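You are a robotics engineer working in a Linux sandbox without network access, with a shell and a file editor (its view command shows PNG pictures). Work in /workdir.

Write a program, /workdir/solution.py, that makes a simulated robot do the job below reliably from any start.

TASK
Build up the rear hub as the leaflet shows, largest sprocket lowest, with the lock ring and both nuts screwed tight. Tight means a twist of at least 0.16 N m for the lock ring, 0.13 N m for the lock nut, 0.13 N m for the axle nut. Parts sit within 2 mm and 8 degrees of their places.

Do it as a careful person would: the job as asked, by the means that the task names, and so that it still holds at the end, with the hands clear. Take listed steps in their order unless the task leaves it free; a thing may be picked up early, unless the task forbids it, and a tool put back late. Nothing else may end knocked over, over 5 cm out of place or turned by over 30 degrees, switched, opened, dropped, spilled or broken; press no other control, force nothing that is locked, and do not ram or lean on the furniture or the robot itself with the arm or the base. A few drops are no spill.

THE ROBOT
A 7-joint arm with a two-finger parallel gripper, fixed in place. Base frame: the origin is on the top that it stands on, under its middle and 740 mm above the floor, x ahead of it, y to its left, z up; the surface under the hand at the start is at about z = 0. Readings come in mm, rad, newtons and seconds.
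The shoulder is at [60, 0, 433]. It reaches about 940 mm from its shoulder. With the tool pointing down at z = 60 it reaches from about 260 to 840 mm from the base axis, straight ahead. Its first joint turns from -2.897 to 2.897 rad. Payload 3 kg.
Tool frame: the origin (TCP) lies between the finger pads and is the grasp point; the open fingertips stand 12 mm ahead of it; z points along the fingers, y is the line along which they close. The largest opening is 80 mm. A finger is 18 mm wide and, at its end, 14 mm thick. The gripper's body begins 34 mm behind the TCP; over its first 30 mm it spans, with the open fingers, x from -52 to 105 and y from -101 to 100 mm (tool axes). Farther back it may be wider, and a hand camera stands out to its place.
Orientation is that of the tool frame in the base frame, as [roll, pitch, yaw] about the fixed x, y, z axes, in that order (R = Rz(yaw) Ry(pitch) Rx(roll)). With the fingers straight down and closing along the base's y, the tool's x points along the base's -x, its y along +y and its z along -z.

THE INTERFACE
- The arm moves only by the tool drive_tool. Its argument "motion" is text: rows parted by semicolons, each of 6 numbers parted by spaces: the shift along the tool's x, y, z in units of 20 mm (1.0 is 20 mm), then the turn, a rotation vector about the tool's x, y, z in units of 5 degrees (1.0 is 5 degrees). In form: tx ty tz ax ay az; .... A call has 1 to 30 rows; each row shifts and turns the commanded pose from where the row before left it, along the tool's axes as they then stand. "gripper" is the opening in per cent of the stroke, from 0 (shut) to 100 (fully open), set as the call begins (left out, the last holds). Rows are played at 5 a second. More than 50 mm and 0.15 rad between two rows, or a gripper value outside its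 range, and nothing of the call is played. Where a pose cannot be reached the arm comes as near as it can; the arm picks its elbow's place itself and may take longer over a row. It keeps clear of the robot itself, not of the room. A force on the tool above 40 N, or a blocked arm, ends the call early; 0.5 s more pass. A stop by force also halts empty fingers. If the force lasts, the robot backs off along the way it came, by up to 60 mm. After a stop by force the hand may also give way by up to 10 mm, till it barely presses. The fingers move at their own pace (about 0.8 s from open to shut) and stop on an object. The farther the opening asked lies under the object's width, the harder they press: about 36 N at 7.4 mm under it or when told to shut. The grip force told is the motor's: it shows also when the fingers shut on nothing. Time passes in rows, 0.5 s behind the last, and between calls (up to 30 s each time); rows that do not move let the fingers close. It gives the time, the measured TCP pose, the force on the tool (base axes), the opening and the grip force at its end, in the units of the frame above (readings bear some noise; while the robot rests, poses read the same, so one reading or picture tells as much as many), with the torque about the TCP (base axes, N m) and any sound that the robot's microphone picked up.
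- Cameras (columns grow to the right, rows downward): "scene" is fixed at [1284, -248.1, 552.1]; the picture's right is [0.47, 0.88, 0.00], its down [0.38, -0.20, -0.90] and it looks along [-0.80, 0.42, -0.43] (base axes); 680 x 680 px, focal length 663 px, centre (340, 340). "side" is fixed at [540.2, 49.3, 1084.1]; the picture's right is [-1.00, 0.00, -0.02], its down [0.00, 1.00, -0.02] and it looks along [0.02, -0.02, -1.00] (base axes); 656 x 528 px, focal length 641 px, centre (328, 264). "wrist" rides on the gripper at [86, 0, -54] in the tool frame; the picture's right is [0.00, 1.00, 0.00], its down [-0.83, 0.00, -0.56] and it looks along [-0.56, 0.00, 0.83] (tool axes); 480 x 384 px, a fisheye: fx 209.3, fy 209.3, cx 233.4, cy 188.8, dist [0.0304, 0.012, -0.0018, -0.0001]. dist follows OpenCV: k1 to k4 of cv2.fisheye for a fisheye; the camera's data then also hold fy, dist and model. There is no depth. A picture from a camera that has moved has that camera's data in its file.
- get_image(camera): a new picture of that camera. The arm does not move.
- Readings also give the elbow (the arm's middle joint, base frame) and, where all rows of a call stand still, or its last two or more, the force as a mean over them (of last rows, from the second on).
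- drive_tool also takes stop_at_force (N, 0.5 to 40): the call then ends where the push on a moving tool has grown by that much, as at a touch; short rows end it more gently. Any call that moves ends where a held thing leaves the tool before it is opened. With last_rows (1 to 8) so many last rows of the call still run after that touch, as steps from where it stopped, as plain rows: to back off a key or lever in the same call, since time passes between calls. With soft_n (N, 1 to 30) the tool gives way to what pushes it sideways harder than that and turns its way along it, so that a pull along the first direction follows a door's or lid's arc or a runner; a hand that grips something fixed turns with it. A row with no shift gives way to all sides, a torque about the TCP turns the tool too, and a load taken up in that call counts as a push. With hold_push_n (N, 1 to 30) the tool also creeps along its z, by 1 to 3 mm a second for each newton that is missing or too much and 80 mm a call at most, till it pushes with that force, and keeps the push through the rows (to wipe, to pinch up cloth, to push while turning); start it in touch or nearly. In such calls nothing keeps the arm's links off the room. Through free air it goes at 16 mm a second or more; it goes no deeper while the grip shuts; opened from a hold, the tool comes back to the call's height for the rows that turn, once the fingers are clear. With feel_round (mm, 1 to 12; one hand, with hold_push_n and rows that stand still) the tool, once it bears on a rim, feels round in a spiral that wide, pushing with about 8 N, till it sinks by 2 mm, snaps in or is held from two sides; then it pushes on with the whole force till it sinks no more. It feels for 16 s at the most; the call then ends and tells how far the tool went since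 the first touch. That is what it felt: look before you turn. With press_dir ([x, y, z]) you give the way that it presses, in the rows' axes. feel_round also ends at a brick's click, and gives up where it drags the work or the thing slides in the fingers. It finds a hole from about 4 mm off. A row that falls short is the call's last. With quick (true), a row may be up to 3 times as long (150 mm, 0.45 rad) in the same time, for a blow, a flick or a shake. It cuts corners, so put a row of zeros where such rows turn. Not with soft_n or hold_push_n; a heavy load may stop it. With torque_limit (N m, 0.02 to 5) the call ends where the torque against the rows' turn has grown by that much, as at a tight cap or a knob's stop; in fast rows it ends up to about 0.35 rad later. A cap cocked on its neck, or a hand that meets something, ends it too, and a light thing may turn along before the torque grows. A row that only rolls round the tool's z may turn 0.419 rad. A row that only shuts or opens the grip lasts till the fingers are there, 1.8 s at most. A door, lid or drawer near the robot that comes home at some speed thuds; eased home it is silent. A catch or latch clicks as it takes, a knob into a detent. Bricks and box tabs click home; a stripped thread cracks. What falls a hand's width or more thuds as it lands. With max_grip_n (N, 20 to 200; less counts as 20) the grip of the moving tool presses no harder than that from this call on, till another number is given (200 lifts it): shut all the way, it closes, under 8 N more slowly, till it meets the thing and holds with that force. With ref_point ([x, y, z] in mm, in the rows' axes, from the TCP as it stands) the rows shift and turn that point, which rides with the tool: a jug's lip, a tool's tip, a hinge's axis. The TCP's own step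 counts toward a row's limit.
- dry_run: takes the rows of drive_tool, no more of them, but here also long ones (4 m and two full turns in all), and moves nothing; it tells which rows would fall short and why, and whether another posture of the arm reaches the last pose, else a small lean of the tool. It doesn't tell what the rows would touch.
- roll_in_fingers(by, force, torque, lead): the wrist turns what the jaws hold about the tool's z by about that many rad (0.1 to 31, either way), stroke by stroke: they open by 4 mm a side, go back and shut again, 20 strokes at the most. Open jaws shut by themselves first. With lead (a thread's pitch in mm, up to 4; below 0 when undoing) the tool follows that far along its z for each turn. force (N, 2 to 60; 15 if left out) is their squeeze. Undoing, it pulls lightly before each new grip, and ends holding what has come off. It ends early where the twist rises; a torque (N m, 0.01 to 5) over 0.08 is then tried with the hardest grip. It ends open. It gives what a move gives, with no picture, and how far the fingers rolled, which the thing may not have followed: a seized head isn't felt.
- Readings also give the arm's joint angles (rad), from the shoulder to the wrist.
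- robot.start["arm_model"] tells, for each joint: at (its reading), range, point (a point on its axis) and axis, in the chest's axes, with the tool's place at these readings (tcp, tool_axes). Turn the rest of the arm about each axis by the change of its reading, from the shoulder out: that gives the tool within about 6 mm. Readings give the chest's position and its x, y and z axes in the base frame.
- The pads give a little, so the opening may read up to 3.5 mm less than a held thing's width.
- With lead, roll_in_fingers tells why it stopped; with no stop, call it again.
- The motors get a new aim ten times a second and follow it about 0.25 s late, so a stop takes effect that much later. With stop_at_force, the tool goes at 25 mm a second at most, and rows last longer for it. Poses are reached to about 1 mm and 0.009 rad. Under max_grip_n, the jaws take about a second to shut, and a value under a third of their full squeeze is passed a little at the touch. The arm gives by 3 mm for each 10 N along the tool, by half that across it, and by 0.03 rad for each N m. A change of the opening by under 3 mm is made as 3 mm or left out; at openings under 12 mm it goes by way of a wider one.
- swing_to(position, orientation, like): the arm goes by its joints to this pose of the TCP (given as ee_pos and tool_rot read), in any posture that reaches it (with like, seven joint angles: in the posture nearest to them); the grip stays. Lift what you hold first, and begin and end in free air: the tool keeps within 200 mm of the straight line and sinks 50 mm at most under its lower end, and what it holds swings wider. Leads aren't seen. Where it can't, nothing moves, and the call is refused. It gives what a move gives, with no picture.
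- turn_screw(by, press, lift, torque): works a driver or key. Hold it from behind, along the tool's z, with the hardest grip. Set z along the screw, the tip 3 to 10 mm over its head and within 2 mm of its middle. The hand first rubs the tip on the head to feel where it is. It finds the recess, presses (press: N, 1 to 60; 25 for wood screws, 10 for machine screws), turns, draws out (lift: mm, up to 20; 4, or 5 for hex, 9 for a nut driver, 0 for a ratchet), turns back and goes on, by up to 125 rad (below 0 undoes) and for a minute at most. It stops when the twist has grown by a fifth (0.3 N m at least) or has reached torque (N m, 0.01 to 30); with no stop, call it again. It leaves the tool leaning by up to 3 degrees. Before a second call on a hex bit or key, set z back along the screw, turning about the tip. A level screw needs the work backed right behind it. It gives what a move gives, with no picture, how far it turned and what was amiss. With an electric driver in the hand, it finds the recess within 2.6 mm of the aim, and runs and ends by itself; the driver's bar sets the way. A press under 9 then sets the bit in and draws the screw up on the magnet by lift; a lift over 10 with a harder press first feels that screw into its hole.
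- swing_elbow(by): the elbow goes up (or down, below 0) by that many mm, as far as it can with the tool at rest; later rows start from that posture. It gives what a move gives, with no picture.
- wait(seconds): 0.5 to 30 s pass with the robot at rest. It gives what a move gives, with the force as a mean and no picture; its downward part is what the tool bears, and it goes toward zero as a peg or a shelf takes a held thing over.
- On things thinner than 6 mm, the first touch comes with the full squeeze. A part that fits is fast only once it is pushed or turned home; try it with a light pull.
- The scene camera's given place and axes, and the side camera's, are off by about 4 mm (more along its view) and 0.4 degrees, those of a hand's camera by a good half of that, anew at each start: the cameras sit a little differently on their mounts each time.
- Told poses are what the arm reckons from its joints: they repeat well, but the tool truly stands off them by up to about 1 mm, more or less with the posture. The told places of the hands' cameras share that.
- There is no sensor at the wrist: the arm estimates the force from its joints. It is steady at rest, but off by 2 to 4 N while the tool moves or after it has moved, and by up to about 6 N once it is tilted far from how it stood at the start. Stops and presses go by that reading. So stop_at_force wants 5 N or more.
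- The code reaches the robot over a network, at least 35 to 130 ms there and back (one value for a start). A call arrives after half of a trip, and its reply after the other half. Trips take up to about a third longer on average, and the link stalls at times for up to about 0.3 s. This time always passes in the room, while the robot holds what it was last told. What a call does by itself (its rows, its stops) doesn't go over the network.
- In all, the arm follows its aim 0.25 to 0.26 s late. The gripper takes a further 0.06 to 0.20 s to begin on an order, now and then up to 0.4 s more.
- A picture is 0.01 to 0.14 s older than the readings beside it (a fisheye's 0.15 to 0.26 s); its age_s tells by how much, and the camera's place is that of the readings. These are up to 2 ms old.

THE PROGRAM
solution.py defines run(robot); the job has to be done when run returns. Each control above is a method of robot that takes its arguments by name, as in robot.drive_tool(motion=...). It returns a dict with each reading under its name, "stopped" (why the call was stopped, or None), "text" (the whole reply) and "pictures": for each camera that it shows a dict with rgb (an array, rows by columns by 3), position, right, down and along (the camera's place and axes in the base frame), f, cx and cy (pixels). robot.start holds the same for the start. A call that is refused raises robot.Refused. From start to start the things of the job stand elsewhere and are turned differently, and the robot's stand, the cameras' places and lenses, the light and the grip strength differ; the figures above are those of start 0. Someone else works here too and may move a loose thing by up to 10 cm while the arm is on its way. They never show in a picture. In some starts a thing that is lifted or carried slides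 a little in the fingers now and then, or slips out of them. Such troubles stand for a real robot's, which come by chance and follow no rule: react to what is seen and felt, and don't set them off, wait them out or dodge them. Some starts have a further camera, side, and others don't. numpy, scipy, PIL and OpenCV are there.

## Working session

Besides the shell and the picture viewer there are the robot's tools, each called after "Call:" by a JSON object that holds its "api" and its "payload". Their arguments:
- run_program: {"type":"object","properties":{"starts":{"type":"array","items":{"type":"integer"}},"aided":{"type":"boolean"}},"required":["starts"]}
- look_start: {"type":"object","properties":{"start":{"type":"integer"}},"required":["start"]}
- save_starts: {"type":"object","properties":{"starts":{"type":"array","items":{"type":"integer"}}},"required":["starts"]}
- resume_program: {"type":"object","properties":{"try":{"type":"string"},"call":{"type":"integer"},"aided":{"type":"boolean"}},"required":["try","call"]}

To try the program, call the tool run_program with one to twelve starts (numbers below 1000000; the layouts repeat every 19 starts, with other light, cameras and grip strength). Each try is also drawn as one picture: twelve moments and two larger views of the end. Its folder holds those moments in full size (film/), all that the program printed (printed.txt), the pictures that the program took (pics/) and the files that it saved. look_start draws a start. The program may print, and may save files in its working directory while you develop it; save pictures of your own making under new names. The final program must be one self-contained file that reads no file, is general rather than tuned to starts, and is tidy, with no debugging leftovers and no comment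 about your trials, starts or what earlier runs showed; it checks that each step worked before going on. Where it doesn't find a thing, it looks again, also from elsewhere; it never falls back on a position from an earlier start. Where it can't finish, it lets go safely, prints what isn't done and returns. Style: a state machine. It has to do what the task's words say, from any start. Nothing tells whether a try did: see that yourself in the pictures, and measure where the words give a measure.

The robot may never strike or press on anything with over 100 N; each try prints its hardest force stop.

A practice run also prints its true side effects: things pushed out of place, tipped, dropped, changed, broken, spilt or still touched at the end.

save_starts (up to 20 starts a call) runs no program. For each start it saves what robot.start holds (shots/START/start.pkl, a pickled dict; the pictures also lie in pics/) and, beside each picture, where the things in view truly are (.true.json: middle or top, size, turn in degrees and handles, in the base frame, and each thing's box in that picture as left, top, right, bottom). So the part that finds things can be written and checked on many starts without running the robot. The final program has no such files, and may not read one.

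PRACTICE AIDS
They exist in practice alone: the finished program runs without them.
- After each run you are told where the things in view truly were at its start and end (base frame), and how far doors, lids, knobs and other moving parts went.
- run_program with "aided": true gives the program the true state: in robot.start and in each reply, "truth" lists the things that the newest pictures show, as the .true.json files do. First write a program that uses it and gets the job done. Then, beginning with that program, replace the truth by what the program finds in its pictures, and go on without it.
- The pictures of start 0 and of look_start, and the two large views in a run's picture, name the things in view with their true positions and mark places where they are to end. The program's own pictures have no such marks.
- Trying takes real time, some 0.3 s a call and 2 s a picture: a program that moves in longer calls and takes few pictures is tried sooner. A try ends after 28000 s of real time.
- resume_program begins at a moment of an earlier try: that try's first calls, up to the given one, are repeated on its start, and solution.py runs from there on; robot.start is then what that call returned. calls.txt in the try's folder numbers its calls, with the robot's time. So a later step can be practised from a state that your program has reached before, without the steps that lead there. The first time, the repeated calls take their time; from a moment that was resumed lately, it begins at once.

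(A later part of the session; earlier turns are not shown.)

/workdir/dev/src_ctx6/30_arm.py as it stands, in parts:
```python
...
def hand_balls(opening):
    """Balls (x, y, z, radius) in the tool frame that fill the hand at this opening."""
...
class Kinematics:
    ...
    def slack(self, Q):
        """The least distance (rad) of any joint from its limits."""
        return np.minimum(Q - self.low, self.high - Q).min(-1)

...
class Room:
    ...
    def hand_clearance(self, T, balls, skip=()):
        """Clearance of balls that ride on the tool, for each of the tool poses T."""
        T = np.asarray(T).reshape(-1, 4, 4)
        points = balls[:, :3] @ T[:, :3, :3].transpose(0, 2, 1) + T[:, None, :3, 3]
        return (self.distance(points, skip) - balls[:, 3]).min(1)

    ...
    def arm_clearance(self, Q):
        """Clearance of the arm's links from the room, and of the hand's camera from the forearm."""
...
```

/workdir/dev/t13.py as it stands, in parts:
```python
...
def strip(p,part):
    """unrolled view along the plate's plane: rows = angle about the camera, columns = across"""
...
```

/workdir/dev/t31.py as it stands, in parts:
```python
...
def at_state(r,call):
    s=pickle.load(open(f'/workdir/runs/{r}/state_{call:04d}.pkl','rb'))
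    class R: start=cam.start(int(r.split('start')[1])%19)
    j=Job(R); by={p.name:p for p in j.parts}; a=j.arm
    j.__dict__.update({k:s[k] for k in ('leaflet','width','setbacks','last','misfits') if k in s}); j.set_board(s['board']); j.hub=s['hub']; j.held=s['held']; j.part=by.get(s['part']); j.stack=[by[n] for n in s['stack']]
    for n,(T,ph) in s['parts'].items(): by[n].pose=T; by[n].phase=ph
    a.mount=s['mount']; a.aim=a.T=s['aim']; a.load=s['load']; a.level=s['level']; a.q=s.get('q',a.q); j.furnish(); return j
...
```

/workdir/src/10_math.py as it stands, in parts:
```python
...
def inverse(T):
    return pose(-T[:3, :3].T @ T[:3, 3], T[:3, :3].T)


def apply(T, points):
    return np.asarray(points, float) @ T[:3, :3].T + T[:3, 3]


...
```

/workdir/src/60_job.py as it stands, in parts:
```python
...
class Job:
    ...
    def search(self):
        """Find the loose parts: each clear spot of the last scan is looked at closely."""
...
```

Call:
{"api": "run_program", "payload": {"starts": [88,89,90,91,92,93,94,95], "aided": true}}

```text
start 88: the program ran to its end; ended at 714 s after 433 calls; force stops 0; side effects: none; picture: runs/023_start88/film.png
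truly, at the start (base frame, mm): spoke guard middle [705.0, -120.0, 71.0], turned -180.0 degrees; twenty-eight tooth sprocket middle [735.0, -70.0, 67.0], turned -180.0 degrees; sprocket spacer middle [420.0, -103.0, 27.0], turned -180.0 degrees; twenty-four tooth sprocket middle [670.0, -23.0, 59.0], turned -180.0 degrees; sprocket spacer middle [345.0, -103.0, 27.0], turned -180.0 degrees; twenty-one tooth sprocket middle [755.0, 17.0, 53.0], turned -180.0 degrees; sprocket spacer middle [270.0, -103.0, 27.0], turned -180.0 degrees; eighteen tooth sprocket middle [660.0, 53.0, 47.0], turned -180.0 degrees; sprocket spacer middle [420.0, -28.0, 27.0], turned -180.0 degrees; sixteen tooth sprocket middle [755.0, 85.0, 43.0], turned 180.0 degrees; sprocket spacer middle [345.0, -28.0, 27.0], turned -180.0 degrees; fourteen tooth sprocket middle [660.0, 120.0, 39.0], turned -180.0 degrees; sprocket spacer middle [270.0, -28.0, 27.0], turned -180.0 degrees; twelve tooth sprocket middle [745.0, 135.0, 35.0], turned -180.0 degrees; dust seal middle [441.0, 70.0, 13.0], turned 169.0 degrees; axle sleeve middle [191.0, 113.0, 6.0], turned 63.0 degrees
truly, at the end (base frame, mm): spoke guard middle [530.0, -24.0, 128.0], turned -2.0 degrees; twenty-eight tooth sprocket middle [530.0, -25.0, 130.0], turned -20.0 degrees; sprocket spacer middle [530.0, -25.0, 132.0], turned 180.0 degrees; twenty-four tooth sprocket middle [530.0, -25.0, 135.0], turned -20.0 degrees; sprocket spacer middle [530.0, -25.0, 137.0], turned -179.0 degrees; twenty-one tooth sprocket middle [530.0, -25.0, 140.0], turned -20.0 degrees; sprocket spacer middle [530.0, -25.0, 142.0], turned 178.0 degrees; eighteen tooth sprocket middle [530.0, -25.0, 145.0], turned -180.0 degrees; sprocket spacer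 middle [439.0, -25.0, 22.0], turned 177.0 degrees; sixteen tooth sprocket middle [755.0, 85.0, 43.0], turned 180.0 degrees; sprocket spacer middle [345.0, -28.0, 27.0], turned 180.0 degrees; fourteen tooth sprocket middle [660.0, 120.0, 39.0], turned 180.0 degrees; sprocket spacer middle [270.0, -28.0, 27.0], turned 180.0 degrees; twelve tooth sprocket middle [745.0, 135.0, 35.0], turned 180.0 degrees; dust seal middle [441.0, 70.0, 13.0], turned 169.0 degrees; axle sleeve middle [191.0, 113.0, 6.0], turned 63.0 degrees
Not done (the spacer 4 lies out of reach): spacer 4, 16 tooth sprocket
stack 8 real 832

start 89: the program ran to its end; ended at 1301 s after 691 calls; force stops 0; side effects: none; picture: runs/023_start89/film.png
truly, at the start (base frame, mm): spoke guard middle [343.0, -654.0, 71.0], turned 135.0 degrees; twenty-eight tooth sprocket middle [400.0, -640.0, 67.0], turned 135.0 degrees; sprocket spacer middle [154.0, -440.0, 27.0], turned 135.0 degrees; twenty-four tooth sprocket middle [387.0, -561.0, 59.0], turned 135.0 degrees; sprocket spacer middle [101.0, -387.0, 27.0], turned 135.0 degrees; twenty-one tooth sprocket middle [475.0, -592.0, 53.0], turned 135.0 degrees; sprocket spacer middle [48.0, -334.0, 27.0], turned 135.0 degrees; eighteen tooth sprocket middle [434.0, -500.0, 47.0], turned 135.0 degrees; sprocket spacer middle [207.0, -387.0, 27.0], turned 135.0 degrees; sixteen tooth sprocket middle [523.0, -544.0, 43.0], turned 135.0 degrees; sprocket spacer middle [154.0, -334.0, 27.0], turned 135.0 degrees; fourteen tooth sprocket middle [481.0, -452.0, 39.0], turned 135.0 degrees; sprocket spacer middle [101.0, -281.0, 27.0], turned 135.0 degrees; twelve tooth sprocket middle [552.0, -502.0, 35.0], turned 135.0 degrees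; dust seal middle [393.0, -321.0, 13.0], turned 82.0 degrees; axle sleeve middle [374.0, -275.0, 8.0], turned 133.0 degrees
truly, at the end (base frame, mm): spoke guard middle [285.0, -462.0, 128.0], turned -63.0 degrees; twenty-eight tooth sprocket middle [285.0, -462.0, 130.0], turned -63.0 degrees; sprocket spacer middle [285.0, -462.0, 132.0], turned 137.0 degrees; twenty-four tooth sprocket middle [285.0, -462.0, 135.0], turned -63.0 degrees; sprocket spacer middle [285.0, -462.0, 137.0], turned 137.0 degrees; twenty-one tooth sprocket middle [285.0, -462.0, 140.0], turned -63.0 degrees; sprocket spacer middle [285.0, -462.0, 142.0], turned 136.0 degrees; eighteen tooth sprocket middle [285.0, -462.0, 145.0], turned 136.0 degrees; sprocket spacer middle [285.0, -462.0, 147.0], turned 135.0 degrees; sixteen tooth sprocket middle [285.0, -462.0, 150.0], turned 137.0 degrees; sprocket spacer middle [285.0, -462.0, 152.0], turned 137.0 degrees; fourteen tooth sprocket middle [367.0, -502.0, 10.0], turned 153.0 degrees; sprocket spacer middle [100.0, -281.0, 27.0], turned 135.0 degrees; twelve tooth sprocket middle [551.0, -502.0, 35.0], turned 135.0 degrees; dust seal middle [393.0, -321.0, 13.0], turned 82.0 degrees; axle sleeve middle [374.0, -275.0, 8.0], turned 133.0 degrees
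Not done (the arm was stopped: stopped in row 3: the held thing left the tool; the commanded pose is now the measured one): 14 tooth sprocket, spacer 6
stack 11 real 1679

start 90: the program ran to its end; ended at 913 s after 544 calls; force stops 0; side effects: none; picture: runs/023_start90/film.png
truly, at the start (base frame, mm): spoke guard middle [345.0, 170.0, 71.0], turned 0.0 degrees; twenty-eight tooth sprocket middle [315.0, 120.0, 67.0], turned 0.0 degrees; sprocket spacer middle [630.0, 153.0, 27.0], turned 0.0 degrees; twenty-four tooth sprocket middle [380.0, 73.0, 59.0], turned 0.0 degrees; sprocket spacer middle [705.0, 153.0, 27.0], turned 0.0 degrees; twenty-one tooth sprocket middle [295.0, 33.0, 53.0], turned 0.0 degrees; sprocket spacer middle [780.0, 153.0, 27.0], turned 0.0 degrees; eighteen tooth sprocket middle [390.0, -3.0, 47.0], turned 0.0 degrees; sprocket spacer middle [630.0, 78.0, 27.0], turned 0.0 degrees; sixteen tooth sprocket middle [295.0, -35.0, 43.0], turned 0.0 degrees; sprocket spacer middle [705.0, 78.0, 27.0], turned 0.0 degrees; fourteen tooth sprocket middle [390.0, -70.0, 39.0], turned 0.0 degrees; sprocket spacer middle [780.0, 78.0, 27.0], turned 0.0 degrees; twelve tooth sprocket middle [305.0, -85.0, 35.0], turned 0.0 degrees; dust seal middle [705.0, 0.0, 13.0], turned 0.0 degrees; axle sleeve middle [733.0, 40.0, 15.0], turned -22.0 degrees
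truly, at the end (base frame, mm): spoke guard middle [520.0, 75.0, 128.0], turned 40.0 degrees; twenty-eight tooth sprocket middle [520.0, 75.0, 130.0], turned 160.0 degrees; sprocket spacer middle [520.0, 75.0, 132.0], turned 0.0 degrees; twenty-four tooth sprocket middle [520.0, 75.0, 135.0], turned 80.0 degrees; sprocket spacer middle [724.0, 154.0, 22.0], turned -9.0 degrees; twenty-one tooth sprocket middle [295.0, 33.0, 53.0], turned 0.0 degrees; sprocket spacer middle [780.0, 153.0, 27.0], turned 0.0 degrees; eighteen tooth sprocket middle [390.0, -3.0, 47.0], turned 0.0 degrees; sprocket spacer middle [630.0, 78.0, 27.0], turned 0.0 degrees; sixteen tooth sprocket middle [295.0, -35.0, 43.0], turned 0.0 degrees; sprocket spacer middle [705.0, 78.0, 27.0], turned 0.0 degrees; fourteen tooth sprocket middle [390.0, -70.0, 39.0], turned 0.0 degrees; sprocket spacer middle [780.0, 78.0, 27.0], turned 0.0 degrees; twelve tooth sprocket middle [305.0, -85.0, 35.0], turned 0.0 degrees; dust seal middle [705.0, 0.0, 13.0], turned 0.0 degrees; axle sleeve middle [733.0, 40.0, 15.0], turned -22.0 degrees
Not done (the spacer 2 is nowhere to be seen): spacer 2, 21 tooth sprocket
stack 4 real 1095

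start 91: the program ran to its end; ended at 1171 s after 703 calls; force stops 0; side effects: hub cog12 is still touched; picture: runs/023_start91/film.png
truly, at the start (base frame, mm): spoke guard middle [345.0, 170.0, 71.0], turned 0.0 degrees; twenty-eight tooth sprocket middle [315.0, 120.0, 67.0], turned 0.0 degrees; sprocket spacer middle [630.0, 153.0, 27.0], turned 0.0 degrees; twenty-four tooth sprocket middle [380.0, 73.0, 59.0], turned 0.0 degrees; sprocket spacer middle [705.0, 153.0, 27.0], turned 0.0 degrees; twenty-one tooth sprocket middle [295.0, 33.0, 53.0], turned 0.0 degrees; sprocket spacer middle [780.0, 153.0, 27.0], turned 0.0 degrees; eighteen tooth sprocket middle [390.0, -3.0, 47.0], turned 0.0 degrees; sprocket spacer middle [630.0, 78.0, 27.0], turned 0.0 degrees; sixteen tooth sprocket middle [295.0, -35.0, 43.0], turned 0.0 degrees; sprocket spacer middle [705.0, 78.0, 27.0], turned 0.0 degrees; fourteen tooth sprocket middle [390.0, -70.0, 39.0], turned 0.0 degrees; sprocket spacer middle [780.0, 78.0, 27.0], turned 0.0 degrees; twelve tooth sprocket middle [305.0, -85.0, 35.0], turned 0.0 degrees; dust seal middle [863.0, 189.0, 4.0], turned 3.0 degrees; axle sleeve middle [697.0, 48.0, 15.0], turned -121.0 degrees
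truly, at the end (base frame, mm): spoke guard middle [520.0, 75.0, 128.0], turned 45.0 degrees; twenty-eight tooth sprocket middle [520.0, 75.0, 130.0], turned 79.0 degrees; sprocket spacer middle [520.0, 75.0, 132.0], turned -1.0 degrees; twenty-four tooth sprocket middle [519.0, 75.0, 135.0], turned 40.0 degrees; sprocket spacer middle [519.0, 75.0, 137.0], turned 3.0 degrees; twenty-one tooth sprocket middle [520.0, 75.0, 140.0], turned 80.0 degrees; sprocket spacer middle [520.0, 75.0, 142.0], turned -2.0 degrees; eighteen tooth sprocket middle [520.0, 75.0, 145.0], turned 40.0 degrees; sprocket spacer middle [519.0, 75.0, 147.0], turned 1.0 degrees; sixteen tooth sprocket middle [520.0, 75.0, 150.0], turned 0.0 degrees; sprocket spacer middle [519.0, 75.0, 152.0], turned 1.0 degrees; fourteen tooth sprocket middle [519.0, 75.0, 154.0], turned 0.0 degrees; sprocket spacer middle [519.0, 75.0, 157.0], turned 20.0 degrees; twelve tooth sprocket middle [398.0, 73.0, 316.0], turned -14.0 degrees; dust seal middle [863.0, 189.0, 4.0], turned 3.0 degrees; axle sleeve middle [697.0, 48.0, 15.0], turned -121.0 degrees
Not done (out of reach): 12 tooth sprocket, lock ring
stack 13 real 1365

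start 92: the program ran to its end; ended at 1173 s after 668 calls; force stops 0; side effects: none; picture: runs/023_start92/film.png
truly, at the start (base frame, mm): spoke guard middle [343.0, -654.0, 71.0], turned 135.0 degrees; twenty-eight tooth sprocket middle [400.0, -640.0, 67.0], turned 135.0 degrees; sprocket spacer middle [154.0, -440.0, 27.0], turned 135.0 degrees; twenty-four tooth sprocket middle [387.0, -561.0, 59.0], turned 135.0 degrees; sprocket spacer middle [101.0, -387.0, 27.0], turned 135.0 degrees; twenty-one tooth sprocket middle [475.0, -592.0, 53.0], turned 135.0 degrees; sprocket spacer middle [48.0, -334.0, 27.0], turned 135.0 degrees; eighteen tooth sprocket middle [434.0, -500.0, 47.0], turned 135.0 degrees; sprocket spacer middle [207.0, -387.0, 27.0], turned 135.0 degrees; sixteen tooth sprocket middle [523.0, -544.0, 43.0], turned 135.0 degrees; sprocket spacer middle [154.0, -334.0, 27.0], turned 135.0 degrees; fourteen tooth sprocket middle [481.0, -452.0, 39.0], turned 135.0 degrees; sprocket spacer middle [101.0, -281.0, 27.0], turned 135.0 degrees; twelve tooth sprocket middle [552.0, -502.0, 35.0], turned 135.0 degrees; dust seal middle [416.0, -330.0, 10.0], turned 146.0 degrees; axle sleeve middle [45.0, -237.0, 6.0], turned -46.0 degrees
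truly, at the end (base frame, mm): spoke guard middle [286.0, -463.0, 128.0], turned 124.0 degrees; twenty-eight tooth sprocket middle [286.0, -463.0, 130.0], turned -64.0 degrees; sprocket spacer middle [287.0, -463.0, 132.0], turned 168.0 degrees; twenty-four tooth sprocket middle [286.0, -463.0, 135.0], turned -145.0 degrees; sprocket spacer middle [286.0, -463.0, 137.0], turned 116.0 degrees; twenty-one tooth sprocket middle [287.0, -463.0, 140.0], turned -144.0 degrees; sprocket spacer middle [287.0, -463.0, 142.0], turned 136.0 degrees; eighteen tooth sprocket middle [435.0, -501.0, 47.0], turned 135.0 degrees; sprocket spacer middle [207.0, -387.0, 27.0], turned 135.0 degrees; sixteen tooth sprocket middle [523.0, -544.0, 43.0], turned 135.0 degrees; sprocket spacer middle [154.0, -334.0, 27.0], turned 135.0 degrees; fourteen tooth sprocket middle [481.0, -452.0, 39.0], turned 135.0 degrees; sprocket spacer middle [101.0, -281.0, 27.0], turned 135.0 degrees; twelve tooth sprocket middle [552.0, -502.0, 35.0], turned 135.0 degrees; dust seal middle [416.0, -329.0, 10.0], turned 147.0 degrees; axle sleeve middle [45.0, -237.0, 6.0], turned -46.0 degrees
Not done (dropped on purpose): 18 tooth sprocket, spacer 4
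stack 7 real 1310

start 93: the program ran to its end; ended at 1036 s after 629 calls; force stops 0; side effects: none; picture: runs/023_start93/film.png
truly, at the start (base frame, mm): spoke guard middle [30.0, 345.0, 71.0], turned 90.0 degrees; twenty-eight tooth sprocket middle [80.0, 315.0, 67.0], turned 90.0 degrees; sprocket spacer middle [47.0, 630.0, 27.0], turned 90.0 degrees; twenty-four tooth sprocket middle [127.0, 380.0, 59.0], turned 90.0 degrees; sprocket spacer middle [47.0, 705.0, 27.0], turned 90.0 degrees; twenty-one tooth sprocket middle [167.0, 295.0, 53.0], turned 90.0 degrees; sprocket spacer middle [47.0, 780.0, 27.0], turned 90.0 degrees; eighteen tooth sprocket middle [203.0, 390.0, 47.0], turned 90.0 degrees; sprocket spacer middle [122.0, 630.0, 27.0], turned 90.0 degrees; sixteen tooth sprocket middle [235.0, 295.0, 43.0], turned 90.0 degrees; sprocket spacer middle [122.0, 705.0, 27.0], turned 90.0 degrees; fourteen tooth sprocket middle [270.0, 390.0, 39.0], turned 90.0 degrees; sprocket spacer middle [122.0, 780.0, 27.0], turned 90.0 degrees; twelve tooth sprocket middle [285.0, 305.0, 35.0], turned 90.0 degrees; dust seal middle [200.0, 705.0, 13.0], turned 90.0 degrees; axle sleeve middle [269.0, 556.0, 15.0], turned -170.0 degrees
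truly, at the end (base frame, mm): spoke guard middle [125.0, 519.0, 128.0], turned 133.0 degrees; twenty-eight tooth sprocket middle [125.0, 519.0, 130.0], turned 170.0 degrees; sprocket spacer middle [125.0, 519.0, 132.0], turned 89.0 degrees; twenty-four tooth sprocket middle [125.0, 519.0, 135.0], turned -111.0 degrees; sprocket spacer middle [125.0, 519.0, 137.0], turned 89.0 degrees; twenty-one tooth sprocket middle [125.0, 519.0, 140.0], turned 170.0 degrees; sprocket spacer middle [125.0, 519.0, 142.0], turned 95.0 degrees; eighteen tooth sprocket middle [125.0, 519.0, 145.0], turned 50.0 degrees; sprocket spacer middle [125.0, 519.0, 147.0], turned 90.0 degrees; sixteen tooth sprocket middle [125.0, 519.0, 149.0], turned 90.0 degrees; sprocket spacer middle [125.0, 519.0, 152.0], turned 89.0 degrees; fourteen tooth sprocket middle [125.0, 519.0, 154.0], turned 90.0 degrees; sprocket spacer middle [125.0, 519.0, 157.0], turned 111.0 degrees; twelve tooth sprocket middle [125.0, 519.0, 159.0], turned 50.0 degrees; dust seal middle [200.0, 705.0, 13.0], turned 90.0 degrees; axle sleeve middle [269.0, 556.0, 15.0], turned -170.0 degrees
Not done (dropped on purpose): lock ring, dust seal
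stack 14 real 1227

start 94: the program ran to its end; ended at 1478 s after 859 calls; force stops 0; side effects: none; picture: runs/023_start94/film.png
truly, at the start (base frame, mm): spoke guard middle [345.0, 170.0, 71.0], turned 0.0 degrees; twenty-eight tooth sprocket middle [315.0, 120.0, 67.0], turned 0.0 degrees; sprocket spacer middle [630.0, 153.0, 27.0], turned 0.0 degrees; twenty-four tooth sprocket middle [380.0, 73.0, 59.0], turned 0.0 degrees; sprocket spacer middle [705.0, 153.0, 27.0], turned 0.0 degrees; twenty-one tooth sprocket middle [295.0, 33.0, 53.0], turned 0.0 degrees; sprocket spacer middle [780.0, 153.0, 27.0], turned 0.0 degrees; eighteen tooth sprocket middle [390.0, -3.0, 47.0], turned 0.0 degrees; sprocket spacer middle [630.0, 78.0, 27.0], turned 0.0 degrees; sixteen tooth sprocket middle [295.0, -35.0, 43.0], turned 0.0 degrees; sprocket spacer middle [705.0, 78.0, 27.0], turned 0.0 degrees; fourteen tooth sprocket middle [390.0, -70.0, 39.0], turned 0.0 degrees; sprocket spacer middle [780.0, 78.0, 27.0], turned 0.0 degrees; twelve tooth sprocket middle [305.0, -85.0, 35.0], turned 0.0 degrees; dust seal middle [524.0, -91.0, 13.0], turned -106.0 degrees; axle sleeve middle [809.0, 114.0, 15.0], turned -22.0 degrees
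truly, at the end (base frame, mm): spoke guard middle [520.0, 74.0, 128.0], turned 42.0 degrees; twenty-eight tooth sprocket middle [520.0, 74.0, 130.0], turned 79.0 degrees; sprocket spacer middle [520.0, 74.0, 132.0], turned 0.0 degrees; twenty-four tooth sprocket middle [520.0, 74.0, 135.0], turned 80.0 degrees; sprocket spacer middle [520.0, 74.0, 137.0], turned 1.0 degrees; twenty-one tooth sprocket middle [520.0, 74.0, 140.0], turned 80.0 degrees; sprocket spacer middle [520.0, 74.0, 142.0], turned 0.0 degrees; eighteen tooth sprocket middle [520.0, 75.0, 145.0], turned -40.0 degrees; sprocket spacer middle [520.0, 75.0, 147.0], turned 8.0 degrees; sixteen tooth sprocket middle [520.0, 75.0, 149.0], turned 0.0 degrees; sprocket spacer middle [520.0, 74.0, 152.0], turned 0.0 degrees; fourteen tooth sprocket middle [520.0, 75.0, 154.0], turned -121.0 degrees; sprocket spacer middle [520.0, 75.0, 157.0], turned 1.0 degrees; twelve tooth sprocket middle [520.0, 74.0, 159.0], turned -1.0 degrees; dust seal middle [524.0, -91.0, 13.0], turned -106.0 degrees; axle sleeve middle [809.0, 114.0, 15.0], turned -22.0 degrees
Not done (dropped on purpose): lock ring, dust seal
stack 14 real 1758

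start 95: the program ran to its end; ended at 271 s after 154 calls; force stops 0; side effects: none; picture: runs/023_start95/film.png
truly, at the start (base frame, mm): spoke guard middle [345.0, 170.0, 71.0], turned 0.0 degrees; twenty-eight tooth sprocket middle [315.0, 120.0, 67.0], turned 0.0 degrees; sprocket spacer middle [630.0, 153.0, 27.0], turned 0.0 degrees; twenty-four tooth sprocket middle [380.0, 73.0, 59.0], turned 0.0 degrees; sprocket spacer middle [705.0, 153.0, 27.0], turned 0.0 degrees; twenty-one tooth sprocket middle [295.0, 33.0, 53.0], turned 0.0 degrees; sprocket spacer middle [780.0, 153.0, 27.0], turned 0.0 degrees; eighteen tooth sprocket middle [390.0, -3.0, 47.0], turned 0.0 degrees; sprocket spacer middle [630.0, 78.0, 27.0], turned 0.0 degrees; sixteen tooth sprocket middle [295.0, -35.0, 43.0], turned 0.0 degrees; sprocket spacer middle [705.0, 78.0, 27.0], turned 0.0 degrees; fourteen tooth sprocket middle [390.0, -70.0, 39.0], turned 0.0 degrees; sprocket spacer middle [780.0, 78.0, 27.0], turned 0.0 degrees; twelve tooth sprocket middle [305.0, -85.0, 35.0], turned 0.0 degrees; dust seal middle [678.0, -110.0, 11.0], turned -9.0 degrees; axle sleeve middle [723.0, -114.0, 10.0], turned 45.0 degrees
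truly, at the end (base frame, mm): spoke guard middle [381.0, 171.0, 18.0], turned 42.0 degrees; twenty-eight tooth sprocket middle [326.0, 81.0, 67.0], turned 2.0 degrees; sprocket spacer middle [639.0, 131.0, 27.0], turned 3.0 degrees; twenty-four tooth sprocket middle [393.0, 37.0, 59.0], turned 2.0 degrees; sprocket spacer middle [714.0, 134.0, 27.0], turned 3.0 degrees; twenty-one tooth sprocket middle [310.0, -6.0, 53.0], turned 2.0 degrees; sprocket spacer middle [789.0, 138.0, 27.0], turned 2.0 degrees; eighteen tooth sprocket middle [406.0, -37.0, 47.0], turned 3.0 degrees; sprocket spacer middle [643.0, 56.0, 27.0], turned 3.0 degrees; sixteen tooth sprocket middle [313.0, -73.0, 43.0], turned 3.0 degrees; sprocket spacer middle [718.0, 59.0, 27.0], turned 3.0 degrees; fourteen tooth sprocket middle [409.0, -104.0, 39.0], turned 3.0 degrees; sprocket spacer middle [792.0, 63.0, 27.0], turned 3.0 degrees; twelve tooth sprocket middle [327.0, -123.0, 35.0], turned 3.0 degrees; dust seal middle [696.0, -128.0, 12.0], turned -25.0 degrees; axle sleeve middle [723.0, -130.0, 8.0], turned 3.0 degrees
Not done (the spoke guard lies out of reach): spoke guard, 28 tooth sprocket
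stack 0 real 293
```

```bash
cd /workdir && cat > dev/flow.py <<'E'
import re,sys,glob
short={'search_disc':'sd','take_fallen':'TF','stand_in_slot':'SLOT','stand_up':'UP','thread_plate':'tp','thread_ring':'tr','pinch_plate':'pp','take_cog':'tc','take_spacer':'ts','press_down':'pd','search':'s','scan':'scan','take_upright':'tu','take_slanted':'TS','screw_down':'sc','press_down_axle':'pda','slide_on':'on'}
for f in sorted(g for a in sys.argv[1:] for g in glob.glob('/workdir/runs/%s*/log.txt'%a)):
    print('#',f.split('/')[3]); part=None; row=[]; ev=False
    def flush():
        if ev: print('  %s:'%part[:9],re.sub(r'(\bs )+','s ',' '.join(row)))
    for l in open(f):
        m=re.match(r' *\S+ c(\d+) == (\w+) (.*) real',l)
        if m:
            if m.group(3)!=part: flush(); part,row,ev=m.group(3),[],False
            if m.group(2) in short: row.append(short[m.group(2)])
        elif 'TROUBLE' in l:
            t=l.split('TROUBLE ')[1].strip(); c=l.split()[1]; ev=True
            row.append('DROP' if 'purpose' in t else '[%s %s]'%(c,'SLIP' if 'left the' in t else t.replace('the '+part,'').strip()[:28]))
        elif 'disc at' in l:
            m=re.search(r'disc at (\S+) \[(.*)\] tilt (\S+)',l); t=float(m.group(3)); row.append('(%s z%.0f t%.0f)'%(m.group(1),float(m.group(2).split()[2]),min(t,180-t)))
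        elif ' touch ' in l: row.append('touch' if 'True' in l else '')
        elif 'Traceback' in l: row.append('CRASH'); ev=True
    flush()
E
python dev/flow.py 023
```

```text
# 023_start88
  18 tooth : tc DROP sd (0.66 z42 t27) TF  tr
  spacer 4: ts DROP s TF [c334 lies out of reach] s TF [c345 lies out of reach] s TF [c356 lies out of reach] s TF [c367 lies out of reach] s TF [c378 lies out of reach] s TF [c389 lies out of reach] s TF [c400 lies out of reach] s TF [c411 lies out of reach] s TF [c422 lies out of reach]
# 023_start89
  18 tooth : tc DROP sd (0.63 z20 t17) TF  tr
  spacer 4: ts DROP TF  tr
  16 tooth : tc DROP sd (0.51 z44 t37) TF  tr
  spacer 5: ts DROP TF  tr
  14 tooth : tc DROP sd (0.59 z10 t0) TF touch [c503 the fingers have missed] sd (0.57 z10 t1) TF  [c524 the fingers have missed] sd (0.62 z10 t1) TF  [c550 SLIP] sd (0.64 z10 t0) TF  [c574 SLIP] sd (0.64 z10 t1) TF  [c596 the fingers have missed] sd (0.64 z10 t0) TF  [c620 SLIP] sd (0.63 z10 t0) TF  [c642 SLIP] sd (0.62 z10 t1) TF  [c662 the fingers have missed] sd (0.63 z10 t1) TF  [c683 SLIP]
# 023_start90
  spoke gua: pp DROP sd (0.62 z69 t90) pp tp
  28 tooth : pp DROP sd (0.60 z20 t19) TF  SLOT [c146 does not go into a slot] SLOT [c191 does not go into a slot] SLOT sd (0.48 z67 t88) pp tp
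  spacer 1: ts [c244 the arm was stopped: the arm] TF  DROP TF  tr
  24 tooth : pp DROP sd (0.49 z59 t90) pp tp
  spacer 2: ts DROP s scan s scan s scan s scan [c448 is nowhere to be seen] s scan [c459 is nowhere to be seen] s scan [c470 is nowhere to be seen] s scan [c481 is nowhere to be seen] s scan [c492 is nowhere to be seen] s scan [c503 is nowhere to be seen] s scan [c514 is nowhere to be seen] s scan [c525 is nowhere to be seen] s scan [c536 is nowhere to be seen]
# 023_start91
  spoke gua: pp tp [c41 SLIP] pd
  18 tooth : tc DROP sd (0.42 z47 t88) tc tr
  spacer 4: ts DROP TF  tr
  16 tooth : tc DROP sd (0.71 z27 t0) TF  tr
  spacer 5: ts DROP TF  tr
  14 tooth : tc DROP sd (0.63 z20 t18) TF  tr pd
  spacer 6: ts DROP TF  tr
  12 tooth : tc DROP sd (0.73 z10 t0) TF touch SLOT [c627 no free way for the arm] SLOT [c629 no free way for the arm] SLOT [c676 does not go into a slot] SLOT [c678 out of reach] SLOT [c680 out of reach] SLOT [c682 out of reach] SLOT [c684 out of reach] SLOT [c686 out of reach] SLOT [c688 out of reach]
# 023_start92
  spoke gua: pp DROP sd (0.70 z79 t60) TF  tp
  28 tooth : pp DROP sd (0.43 z22 t21) TF  SLOT [c147 does not go into a slot] SLOT sd (0.40 z67 t89) pp tp
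  spacer 1: ts DROP s scan s TF  tr
  24 tooth : pp DROP sd (0.72 z22 t14) TF  SLOT sd (0.42 z59 t88) pp tp
  spacer 2: ts DROP s TF touch UP s TF  tr
  21 tooth : pp DROP sd (0.43 z50 t67) TF  tp
  spacer 3: ts DROP s scan s TF touch UP s TF  tr
# 023_start93
  18 tooth : tc DROP sd (0.57 z21 t17) TF  tr
  spacer 4: ts DROP TF  tr
  16 tooth : tc DROP sd (0.50 z45 t36) TF  tr
  spacer 5: ts DROP TF  tr
  14 tooth : tc DROP sd (0.60 z8 t13) TF  tr pd
  spacer 6: ts DROP TF  tr
  12 tooth : tc DROP sd (0.53 z20 t22) TF touch tr
# 023_start94
  18 tooth : tc DROP sd (0.63 z21 t17) TF  SLOT [c326 does not go into a slot] SLOT sd (0.42 z47 t90) tc tr
  spacer 4: ts DROP TF  tr
  16 tooth : tc DROP sd (0.56 z44 t36) TF  tr
  spacer 5: ts DROP TF  tr
  14 tooth : tc DROP sd (0.62 z10 t0) TF touch [c597 SLIP] sd (0.68 z10 t0) TF  [c620 SLIP] sd (0.64 z18 t16) TF  SLOT sd (0.42 z39 t90) tc tr
  spacer 6: ts DROP TF  tr
  12 tooth : tc DROP sd (0.53 z21 t23) TF  tr
# 023_start95
  spoke gua: pp DROP sd (0.47 z70 t90) pp [c40 is not where it was] sd (0.34 z64 t87) sd (0.56 z70 t88) pp tp [c78 SLIP] sd (0.83 z18 t16) TF [c92 lies out of reach] sd (0.84 z18 t16) TF [c101 lies out of reach] sd (0.81 z18 t16) TF [c110 lies out of reach] sd (0.84 z17 t16) TF [c119 lies out of reach] sd (0.80 z18 t16) TF [c128 lies out of reach] sd (0.79 z18 t16) TF [c137 lies out of reach] sd (0.80 z17 t16) TF [c146 lies out of reach]
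```

```bash
cd /workdir && seg(){ awk -v a=$2 -v b=$3 '{c=substr($2,2)+0} c>=a&&c<=b' runs/023_start$1/log.txt | grep -v "settle\|== \(fetch\|carry\|recover\)" | sed 's/err\[[^]]*\]//; s/ db .*//; s/real.*//; s/  */ /g' | cut -c1-${4:-150}; echo; }; seg 90 116 152; seg 92 122 175; seg 94 300 345 | grep "slot\|held\|grip"
```

```text
 196.0 c116 drive_tool stopped in row 11: the force on the tool changed by as much as was asked; the commanded pose now lies on the row's line, as far
 198.8 c116 slot 0 14.62 [-2.2, 0.5, 1.6] 41.80 
 200.6 c118 drive_tool stopped in row 4: the force on the tool changed by as much as was asked; the commanded pose now lies on the row's line, as far 
 202.0 c118 slot 0.90 15.12 [-3.5, -0.4, 3.0] 41.80 
 203.8 c120 drive_tool stopped in row 4: the force on the tool changed by as much as was asked; the commanded pose now lies on the row's line, as far 
 205.2 c120 slot -0.90 15.12 [-2.2, 0.3, 1.7] 41.80 
 207.0 c122 drive_tool stopped in row 4: the force on the tool changed by as much as was asked; the commanded pose now lies on the row's line, as far 
 208.4 c122 slot 1.80 15.32 [-1.9, -0.3, 1.4] 41.40 
 215.5 c127 drive_tool stopped in row 4: the force on the tool changed by as much as was asked; the commanded pose now lies on the row's line, as far 
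 216.8 c127 slot -1.80 15.32 [-3.2, 0.5, 2.3] 41.40 
 220.4 c130 drive_tool stopped in row 4: the force on the tool changed by as much as was asked; the commanded pose now lies on the row's line, as far 
 221.7 c130 slot 2.70 14.72 [-1.3, 0.2, 1.3] 41.40 
 228.8 c135 drive_tool stopped in row 4: the force on the tool changed by as much as was asked; the commanded pose now lies on the row's line, as far 
 230.2 c135 slot -2.70 14.92 [-0.7, 1.9, 1.6] 41.40 
 237.3 c140 drive_tool stopped in row 4: the force on the tool changed by as much as was asked; the commanded pose now lies on the row's line, as far 
 238.6 c140 slot 3.60 15.22 [-0.5, 0.9, 1.5] 41.40 
 245.7 c145 drive_tool stopped in row 4: the force on the tool changed by as much as was asked; the commanded pose now lies on the row's line, as far 
 247.1 c145 slot -3.60 14.92 [-2.2, 3.3, 1.0] 41.40 
 247.9 c146 TROUBLE the 28 tooth sprocket does not go into a slot 
 248.8 c147 == stand_in_slot 28 tooth sprocket 
 248.8 c148 pic 25 wrist TRUE-guess [ 0.7 -1.17 0.99] z 113 yaw -176 (guess 178.7) tilt 89
 248.8 c148 fit 28 tooth sprocket 0.58 x[ 0.27 0.11 -0.22 -0.12 0.48 -0.17] score 0.58 sup 241 of 7 [0.57 0.37 0.36 0.36] #18
 248.8 c148 held 0.58 [ 0.27 0.11 -0.22] [-0.12 0.48 -0.17] 

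 215.6 c124 drive_tool stopped in row 4: the force on the tool changed by as much as was asked; the commanded pose now lies on the row's line, as far 
 216.9 c124 slot -0.90 15.45 [0.3, 1.8, -0.6] 41.20 
 220.5 c127 drive_tool stopped in row 5: the force on the tool changed by as much as was asked; the commanded pose now lies on the row's line, as far 
 222.1 c127 slot 1.80 15.45 [0.9, 1.0, -0.4] 41.20 
 229.2 c132 drive_tool stopped in row 5: the force on the tool changed by as much as was asked; the commanded pose now lies on the row's line, as far 
 230.8 c132 slot -1.80 15.35 [0.0, 0.8, 0.0] 41.20 
 232.6 c134 drive_tool stopped in row 5: the force on the tool changed by as much as was asked; the commanded pose now lies on the row's line, as far 
 234.2 c134 slot 2.70 15.55 [1.9, 0.3, -0.4] 41.20 
 236.0 c136 drive_tool stopped in row 5: the force on the tool changed by as much as was asked; the commanded pose now lies on the row's line, as far 
 237.6 c136 slot -2.70 15.35 [-0.2, 1.9, 0.8] 41.20 
 244.7 c141 drive_tool stopped in row 5: the force on the tool changed by as much as was asked; the commanded pose now lies on the row's line, as far 
 246.3 c141 slot 3.60 15.45 [0.4, 2.2, 0.7] 41.20 
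 253.4 c146 drive_tool stopped in row 6: the force on the tool changed by as much as was asked; the commanded pose now lies on the row's line, as far 
 255.1 c146 slot -3.60 15.15 [0.5, -0.4, -0.9] 41.20 
 256.1 c147 TROUBLE the 28 tooth sprocket does not go into a slot 
 257.1 c148 == stand_in_slot 28 tooth sprocket 
 257.1 c149 pic 25 wrist TRUE-guess [-0.11 -0.23 0.02] z 112 yaw 135 (guess 135.0) tilt 90
 257.1 c149 fit 28 tooth sprocket 0.50 x[-0.15 0.04 -0.55 0.53 0.02 -0.16] score 0.50 sup 205 of 7 [0.49 0.49 0.32 0.32] #18
 257.1 c149 held 0.50 [-0.15 0.04 -0.55] [ 0.53 0.02 -0.16] 
 261.7 c152 drive_tool stopped in row 22: the force on the tool changed by as much as was asked; the commanded pose now lies on the row's line, as far
 266.6 c152 slot 0 -0.44 [2.5, 2.1, 0.3] 41.20 
 269.1 c154 == locate 28 tooth sprocket 
 269.1 c154 == search_disc 28 tooth sprocket 
 271.0 c156 pic 26 wrist TRUE-guess [ 116.18 -175.8 -63.1 ] z 67 yaw 135 (guess 135.0) tilt 89
 275.2 c158 pic 27 wrist TRUE-guess [ 116.18 -175.8 -63.1 ] z 67 yaw 135 (guess 135.0) tilt 89
 282.3 c164 pic 28 wrist TRUE-guess [ 116.18 -175.8 -63.1 ] z 67 yaw 135 (guess 135.0) tilt 89
 282.3 c164 fit 28 tooth sprocket 0.41 x[ 0.69 0.21 0.39 1.32 -0.02 2.96] score 0.41 sup 286 of 21 [0.41 0.41 0.41 0.34] #19
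 282.3 c164 fit 28 tooth sprocket 0.40 x[-0.02 0.01 0.02 -0.02 0.01 0.04] score 0.40 sup 663 of 7 [0.33 0.33 0.33 0.2 ] #20
 282.3 c164 disc at 0.40 [-204.31 44.59 67.44] tilt 91.29 
 282.3 c164 == pinch_plate 28 tooth sprocket 
 307.0 c170 pic 29 wrist TRUE-guess [-0.07 -0.25 -0.41] z 67 yaw 135 (guess 135.1) tilt 89
 308.6 c172 pic 30 wrist TRUE-guess [-0.07 -0.25 -0.41] z 67 yaw 135 (guess 135.1) tilt 89
 308.6 c172 fit 28 tooth sprocket 0.37 x[ 0.22 -0.72 -0.08 -0.12 0.08 -0.03] score 0.37 sup 387 of 1 [] #21
 308.6 c172 fit 28 tooth sprocket 0.37 x[ 0.01 -0.01 -0. 0. 0.01 -2.97] score 0.37 sup 388 of 120 [0.37 0.37 0.36 0.36] #22
 308.6 c172 respin 0.03 

 466.5 c301 slot 1.80 15.04 [1.5, 0.6, 1.4] 20.80 
 475.1 c306 slot -1.80 15.04 [2.5, 0.1, 1.4] 20.80 
 483.6 c311 slot 2.70 14.64 [1.9, -0.6, 1.4] 20.80 
 492.1 c316 slot -2.70 14.64 [2.4, -0.2, 0.2] 20.80 
 498.9 c320 slot 3.60 14.54 [2.9, 0.4, 0.3] 20.80 
 507.2 c325 slot -3.60 14.94 [1.9, -0.2, 0.0] 20.80 
 508.1 c326 TROUBLE the 18 tooth sprocket does not go into a slot 
 509.1 c327 == stand_in_slot 18 tooth sprocket 
 509.1 c328 held 0.64 [ 0.42 0.93 -0.85] [ 0.64 -0.08 1.83] 
 521.7 c334 slot 0 15.60 [1.8, 2.1, 1.4] 20.80 
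 530.2 c339 slot 0.90 15.50 [2.1, 2.0, 2.0] 20.80 
 538.7 c344 slot -0.90 15.30 [1.5, 1.1, 2.8] 20.80 
```

```bash
cd /workdir && seg(){ awk -v a=$2 -v b=$3 '{c=substr($2,2)+0} c>=a&&c<=b' runs/023_start$1/log.txt | grep -v "settle\|== \(fetch\|carry\|recover\)" | sed 's/err\[[^]]*\]//; s/ db .*//; s/real.*//; s/  */ /g' | cut -c1-${4:-150}; echo; }; seg 89 495 600 | grep " grip\| touch\|TROUBLE"; seg 91 612 680 | grep " grip\| touch\|TROUBLE\|held\|fallen\|slot [0-]"; seg 92 200 700 | grep -A1 -B1 " touch True"; seg 90 236 246 190
```

```text
 795.8 c498 grip [ 11.77 -19.55 12.25] [-0.64 -0.31 -0.71] tool z [-0.62 -0.37 -0.69] 
 819.7 c502 touch True [ 0.42 -0.42 1.93] [-1.7, 1.3, 0.8] 
 821.1 c503 gripped 0.00 20.10 [-9.22 24.01 12.93] 
 821.1 c503 TROUBLE the fingers have missed the 14 tooth sprocket 
 856.6 c520 grip [-22.62 2.99 12.25] [ 0.16 0.69 -0.71] tool z [-0.59 -0.41 -0.69] 
 878.2 c523 touch False [ 0.47 -0.24 1.46] [-2.9, 0.3, 2.8] 
 879.8 c524 gripped 0.00 20.40 [-9.07 24.48 12.73] 
 879.8 c524 TROUBLE the fingers have missed the 14 tooth sprocket 
 915.0 c542 grip [-22.62 2.99 12.25] [ 0.16 0.69 -0.71] tool z [-0.57 -0.44 -0.7 ] 
 941.9 c548 touch False [ 0.67 -0.36 1.73] [-2.1, 0.1, 4.9] 
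 943.5 c549 gripped 11.30 25.70 [-8.03 23.14 11.66] 
 944.5 c550 TROUBLE the arm was stopped: stopped in row 3: the held thing left the tool; the commanded pose is now the measured one 
 979.7 c566 grip [ 19.08 -12.51 12.25] [-0.44 -0.55 -0.71] tool z [-0.56 -0.45 -0.69] 
1002.2 c572 touch False [0.8 0.01 1.2 ] [-1.9, 0.6, 2.4] 
1003.6 c573 gripped 11.30 26.20 [-8.36 23.91 11.03] 
1004.6 c574 TROUBLE the arm was stopped: stopped in row 3: the held thing left the tool; the commanded pose is now the measured one 
1038.9 c590 grip [ 19.08 -12.51 12.25] [-0.44 -0.55 -0.71] tool z [-0.5 -0.52 -0.69] 
1063.0 c595 touch False [ 0.33 -0.88 1.24] [-2.0, 0.3, 3.7] 
1064.4 c596 gripped 0.00 20.70 [-9.13 24.28 12.46] 
1064.4 c596 TROUBLE the fingers have missed the 14 tooth sprocket 
 996.4 c613 == take_fallen 12 tooth sprocket 
 996.4 c613 fallen 0 52.27 False 
 996.4 c613 fallen 0 1.80 False 
 996.4 c613 fallen 14 9.73 True 
1019.4 c618 grip [19.46 7.41 12.25] [ 0.18 -0.68 -0.71] tool z [ 0.11 -0.71 -0.69] 
1034.0 c623 touch True [-0.09 -0.48 1.82] [-2.6, -1.0, -1.1] 
1035.6 c624 gripped 7.20 38.90 [-8.92 20.57 10.99] 
1037.0 c626 held 0.69 [-0.7 1.25 1.64] [ 0.63 -1.17 1.68] 
1039.8 c627 TROUBLE no free way for the arm 
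1047.5 c629 held 0.69 [ 0.12 -0.08 0.25] [-0.05 -0.29 -0.42] 
1047.5 c629 TROUBLE no free way for the arm 
1055.8 c631 held 0.68 [ 0.09 -0.05 0.04] [-0.22 -0.17 -0.28] 
1087.8 c643 slot 0 15.25 [-1.8, 0.1, -0.7] 7.20 
1096.6 c648 slot 0.90 14.45 [-1.6, 0.8, -0.8] 7.20 
1105.2 c653 slot -0.90 14.75 [-1.7, -0.4, -2.2] 7.20 
1113.5 c658 slot -1.80 14.55 [1.1, 1.5, -0.4] 7.20 
1130.6 c668 slot -2.70 14.05 [-0.7, 0.1, -2.4] 7.20 
1142.5 c675 slot -3.60 12.35 [0.2, -0.2, -0.6] 7.20 
1143.3 c676 TROUBLE the 12 tooth sprocket does not go into a slot 
1144.3 c678 held 0.67 [ 1.66 -0.47 -1.03] [-1.79 0.13 -4.17] 
1144.3 c678 TROUBLE out of reach 
1146.9 c680 held 0.66 [ 0. 0.03 -0.16] [ 0.05 -0.08 0.04] 
1146.9 c680 TROUBLE out of reach 
 770.4 c420 drive_tool stopped in row 4: the force on the tool changed by as much as was asked; the commanded pose now lies on the row's line, as far 
 771.9 c420 touch True [-0.07 -0.4 2.53] [0.2, 1.2, 1.1] 
 773.4 c421 gripped 39.90 22.50 [ 0.28 0.46 11.52] 
--
1085.3 c608 drive_tool stopped in row 4: the force on the tool changed by as much as was asked; the commanded pose now lies on the row's line, as far 
1086.6 c608 touch True [ 0.24 -0.15 3.36] [0.7, 1.1, 0.9] 
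1088.2 c609 gripped 39.90 23.30 [ 0.25 0.04 12.16] 
 440.5 c239 tap False 18.90 
 441.7 c240 == check_seat 28 tooth sprocket 
 441.7 c241 pic 35 wrist TRUE-guess [ 0.24 0.12 -0.01] z 130 yaw 160 (guess -0.7) tilt 180
 441.7 c241 hub x[-0.78 -0.07 0.72 0.25] score 0.59 sup 260 #26
 441.7 c241 seat x[-0.02 0.04 -0.51 -0.08 -0.21 -0.04] score 0.55 sup 95 [0.55 0.55 0.29 0.22 0.16 0.16 0.14 0.14 0.15 0.16 0.15 0.28] #27
 441.7 c241 == count_in 28 tooth sprocket 
 441.7 c241 == next_part 28 tooth sprocket 
 441.7 c241 == take_spacer spacer 1 
 446.6 c244 swing_to the arm was blocked; the commanded pose is now the measured one [] 
 449.2 c244 TROUBLE the arm was stopped: the arm was blocked; the commanded pose is now the measured one 
```

```bash
cd /workdir && cat > dev/t55.py <<'E'
exec(open('/workdir/dev/t31.py').read().split("if __name__=='__main__':\n    ims")[0])
r='023_start90'
print(sorted(os.path.basename(f) for f in glob.glob(f'/workdir/runs/{r}/state_024*')))
for c in (241,244,246):
    try: j=at_state(r,c)
    except Exception as e: continue
    a=j.arm; print(c,a.q,'tcp',apply(inverse(j.board),a.aim[:3,3]),'z',a.aim[:3,2],'arm',j.room.arm_clearance(a.q),'hand',j.room.hand_clearance(a.aim,hand_balls(55)),'slack',a.kin.slack(a.q))
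print(a.kin.low,a.kin.high)
E
python dev/t55.py; sed -n 241,248p runs/023_start90/calls.txt; seg(){ awk -v a=$2 -v b=$3 '{c=substr($2,2)+0} c>=a&&c<=b' runs/023_start$1/log.txt | grep -v "settle\|== \(fetch\|carry\|recover\)" | sed 's/err\[[^]]*\]//; s/ db .*//; s/real.*//; s/  */ /g' | cut -c1-${4:-150}; echo; }; seg 90 375 420 170 | grep -v " pic "; seg 88 320 335 | grep -v " pic "
```

```text
['state_0240.pkl', 'state_0241.pkl', 'state_0244.pkl', 'state_0247.pkl']
241 [ 2.    1.21 -1.03  2.46 -0.66  0.76  1.  ] tcp [-46.08  56.23 195.4 ] z [ 0.63 -0.78  0.  ] arm [73.31] hand [22.76] slack 0.5198800000000001
244 [ 2.28  1.04 -1.49  2.56 -0.81  0.83  0.74] tcp [-33.36  83.33 377.92] z [ 0.65 -0.76  0.03] arm [68.53] hand [131.25] slack 0.47987
[-2.86 -1.73 -2.86  0.1  -2.86 -0.58 -3.65] [2.86 1.73 2.86 3.04 2.86 3.12 2.08]
241 441.7 s get_image
242 445.7 s drive_tool
243 446.6 s drive_tool
244 449.2 s swing_to
245 450.2 s drive_tool
246 451.1 s drive_tool
247 451.9 s drive_tool
248 456.0 s drive_tool
 651.6 c375 fit spacer 2 0.90 x[ 0.02 1.08 -0.26 -0.4 -0.07 0. ] score 0.90 sup 248 of 1 [] #50
 655.1 c377 gripped 40.00 21.30 [-2.26 -0.54 6.4 ] 
 660.4 c380 DROP spacer 2 lift 
 660.4 c380 TROUBLE dropped on purpose 
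 663.9 c383 == locate spacer 2 
 667.5 c387 fit spacer 2 0.18 x[ 3.56 3.13 0.52 1.65 -2.04 0. ] score 0.18 sup 54 of 1 [] #51
 667.5 c387 == search spacer 2 
 672.4 c391 spacer 2 flat 0.03 x[ 2.5 0.58 -0.5 -0. -0. -0. ] score 0.15 sup 16 [186.83 79.92 9.5 ] #52
 672.4 c391 other 0.21 x[ 1.41 -0.92 -0.67 -1.22 -1.04 0. ] score 0.21 sup 77 [184.38 77.26 29.89] tilt 12.55 #53
 672.4 c391 == search spacer 2 
 672.4 c391 == scan spacer 2 
 703.5 c411 spots [] 
 703.5 c411 == search spacer 2 
 703.5 c411 == scan spacer 2 

 496.6 c324 fit spacer 4 0.17 x[-4.4 -0.22 0. -6.02 8.1 -0. ] score 0.17 sup 42 of 1 [] #65
 496.6 c324 == search spacer 4 
 513.6 c334 spacer 4 flat 0.26 x[-2.76 0.64 -0.03 0. 0. 0. ] score 0.38 sup 64 [93.36 -1.79 9.97] #66
 513.6 c334 other 0.69 x[-0.02 -0.04 0.01 -0.32 -0.09 -0. ] score 0.69 sup 290 [90.6 -1.14 20.73] tilt 33.77 #67
 513.6 c334 FOUND spacer 4 0.69 
 513.6 c334 == search spacer 4 
 513.6 c334 == take_fallen spacer 4 
 513.6 c334 fallen 0 41.00 False 
 513.6 c334 fallen 0 41.00 False 
 513.6 c334 fallen 0 4.10 False 
 513.6 c334 TROUBLE the spacer 4 lies out of reach 
```

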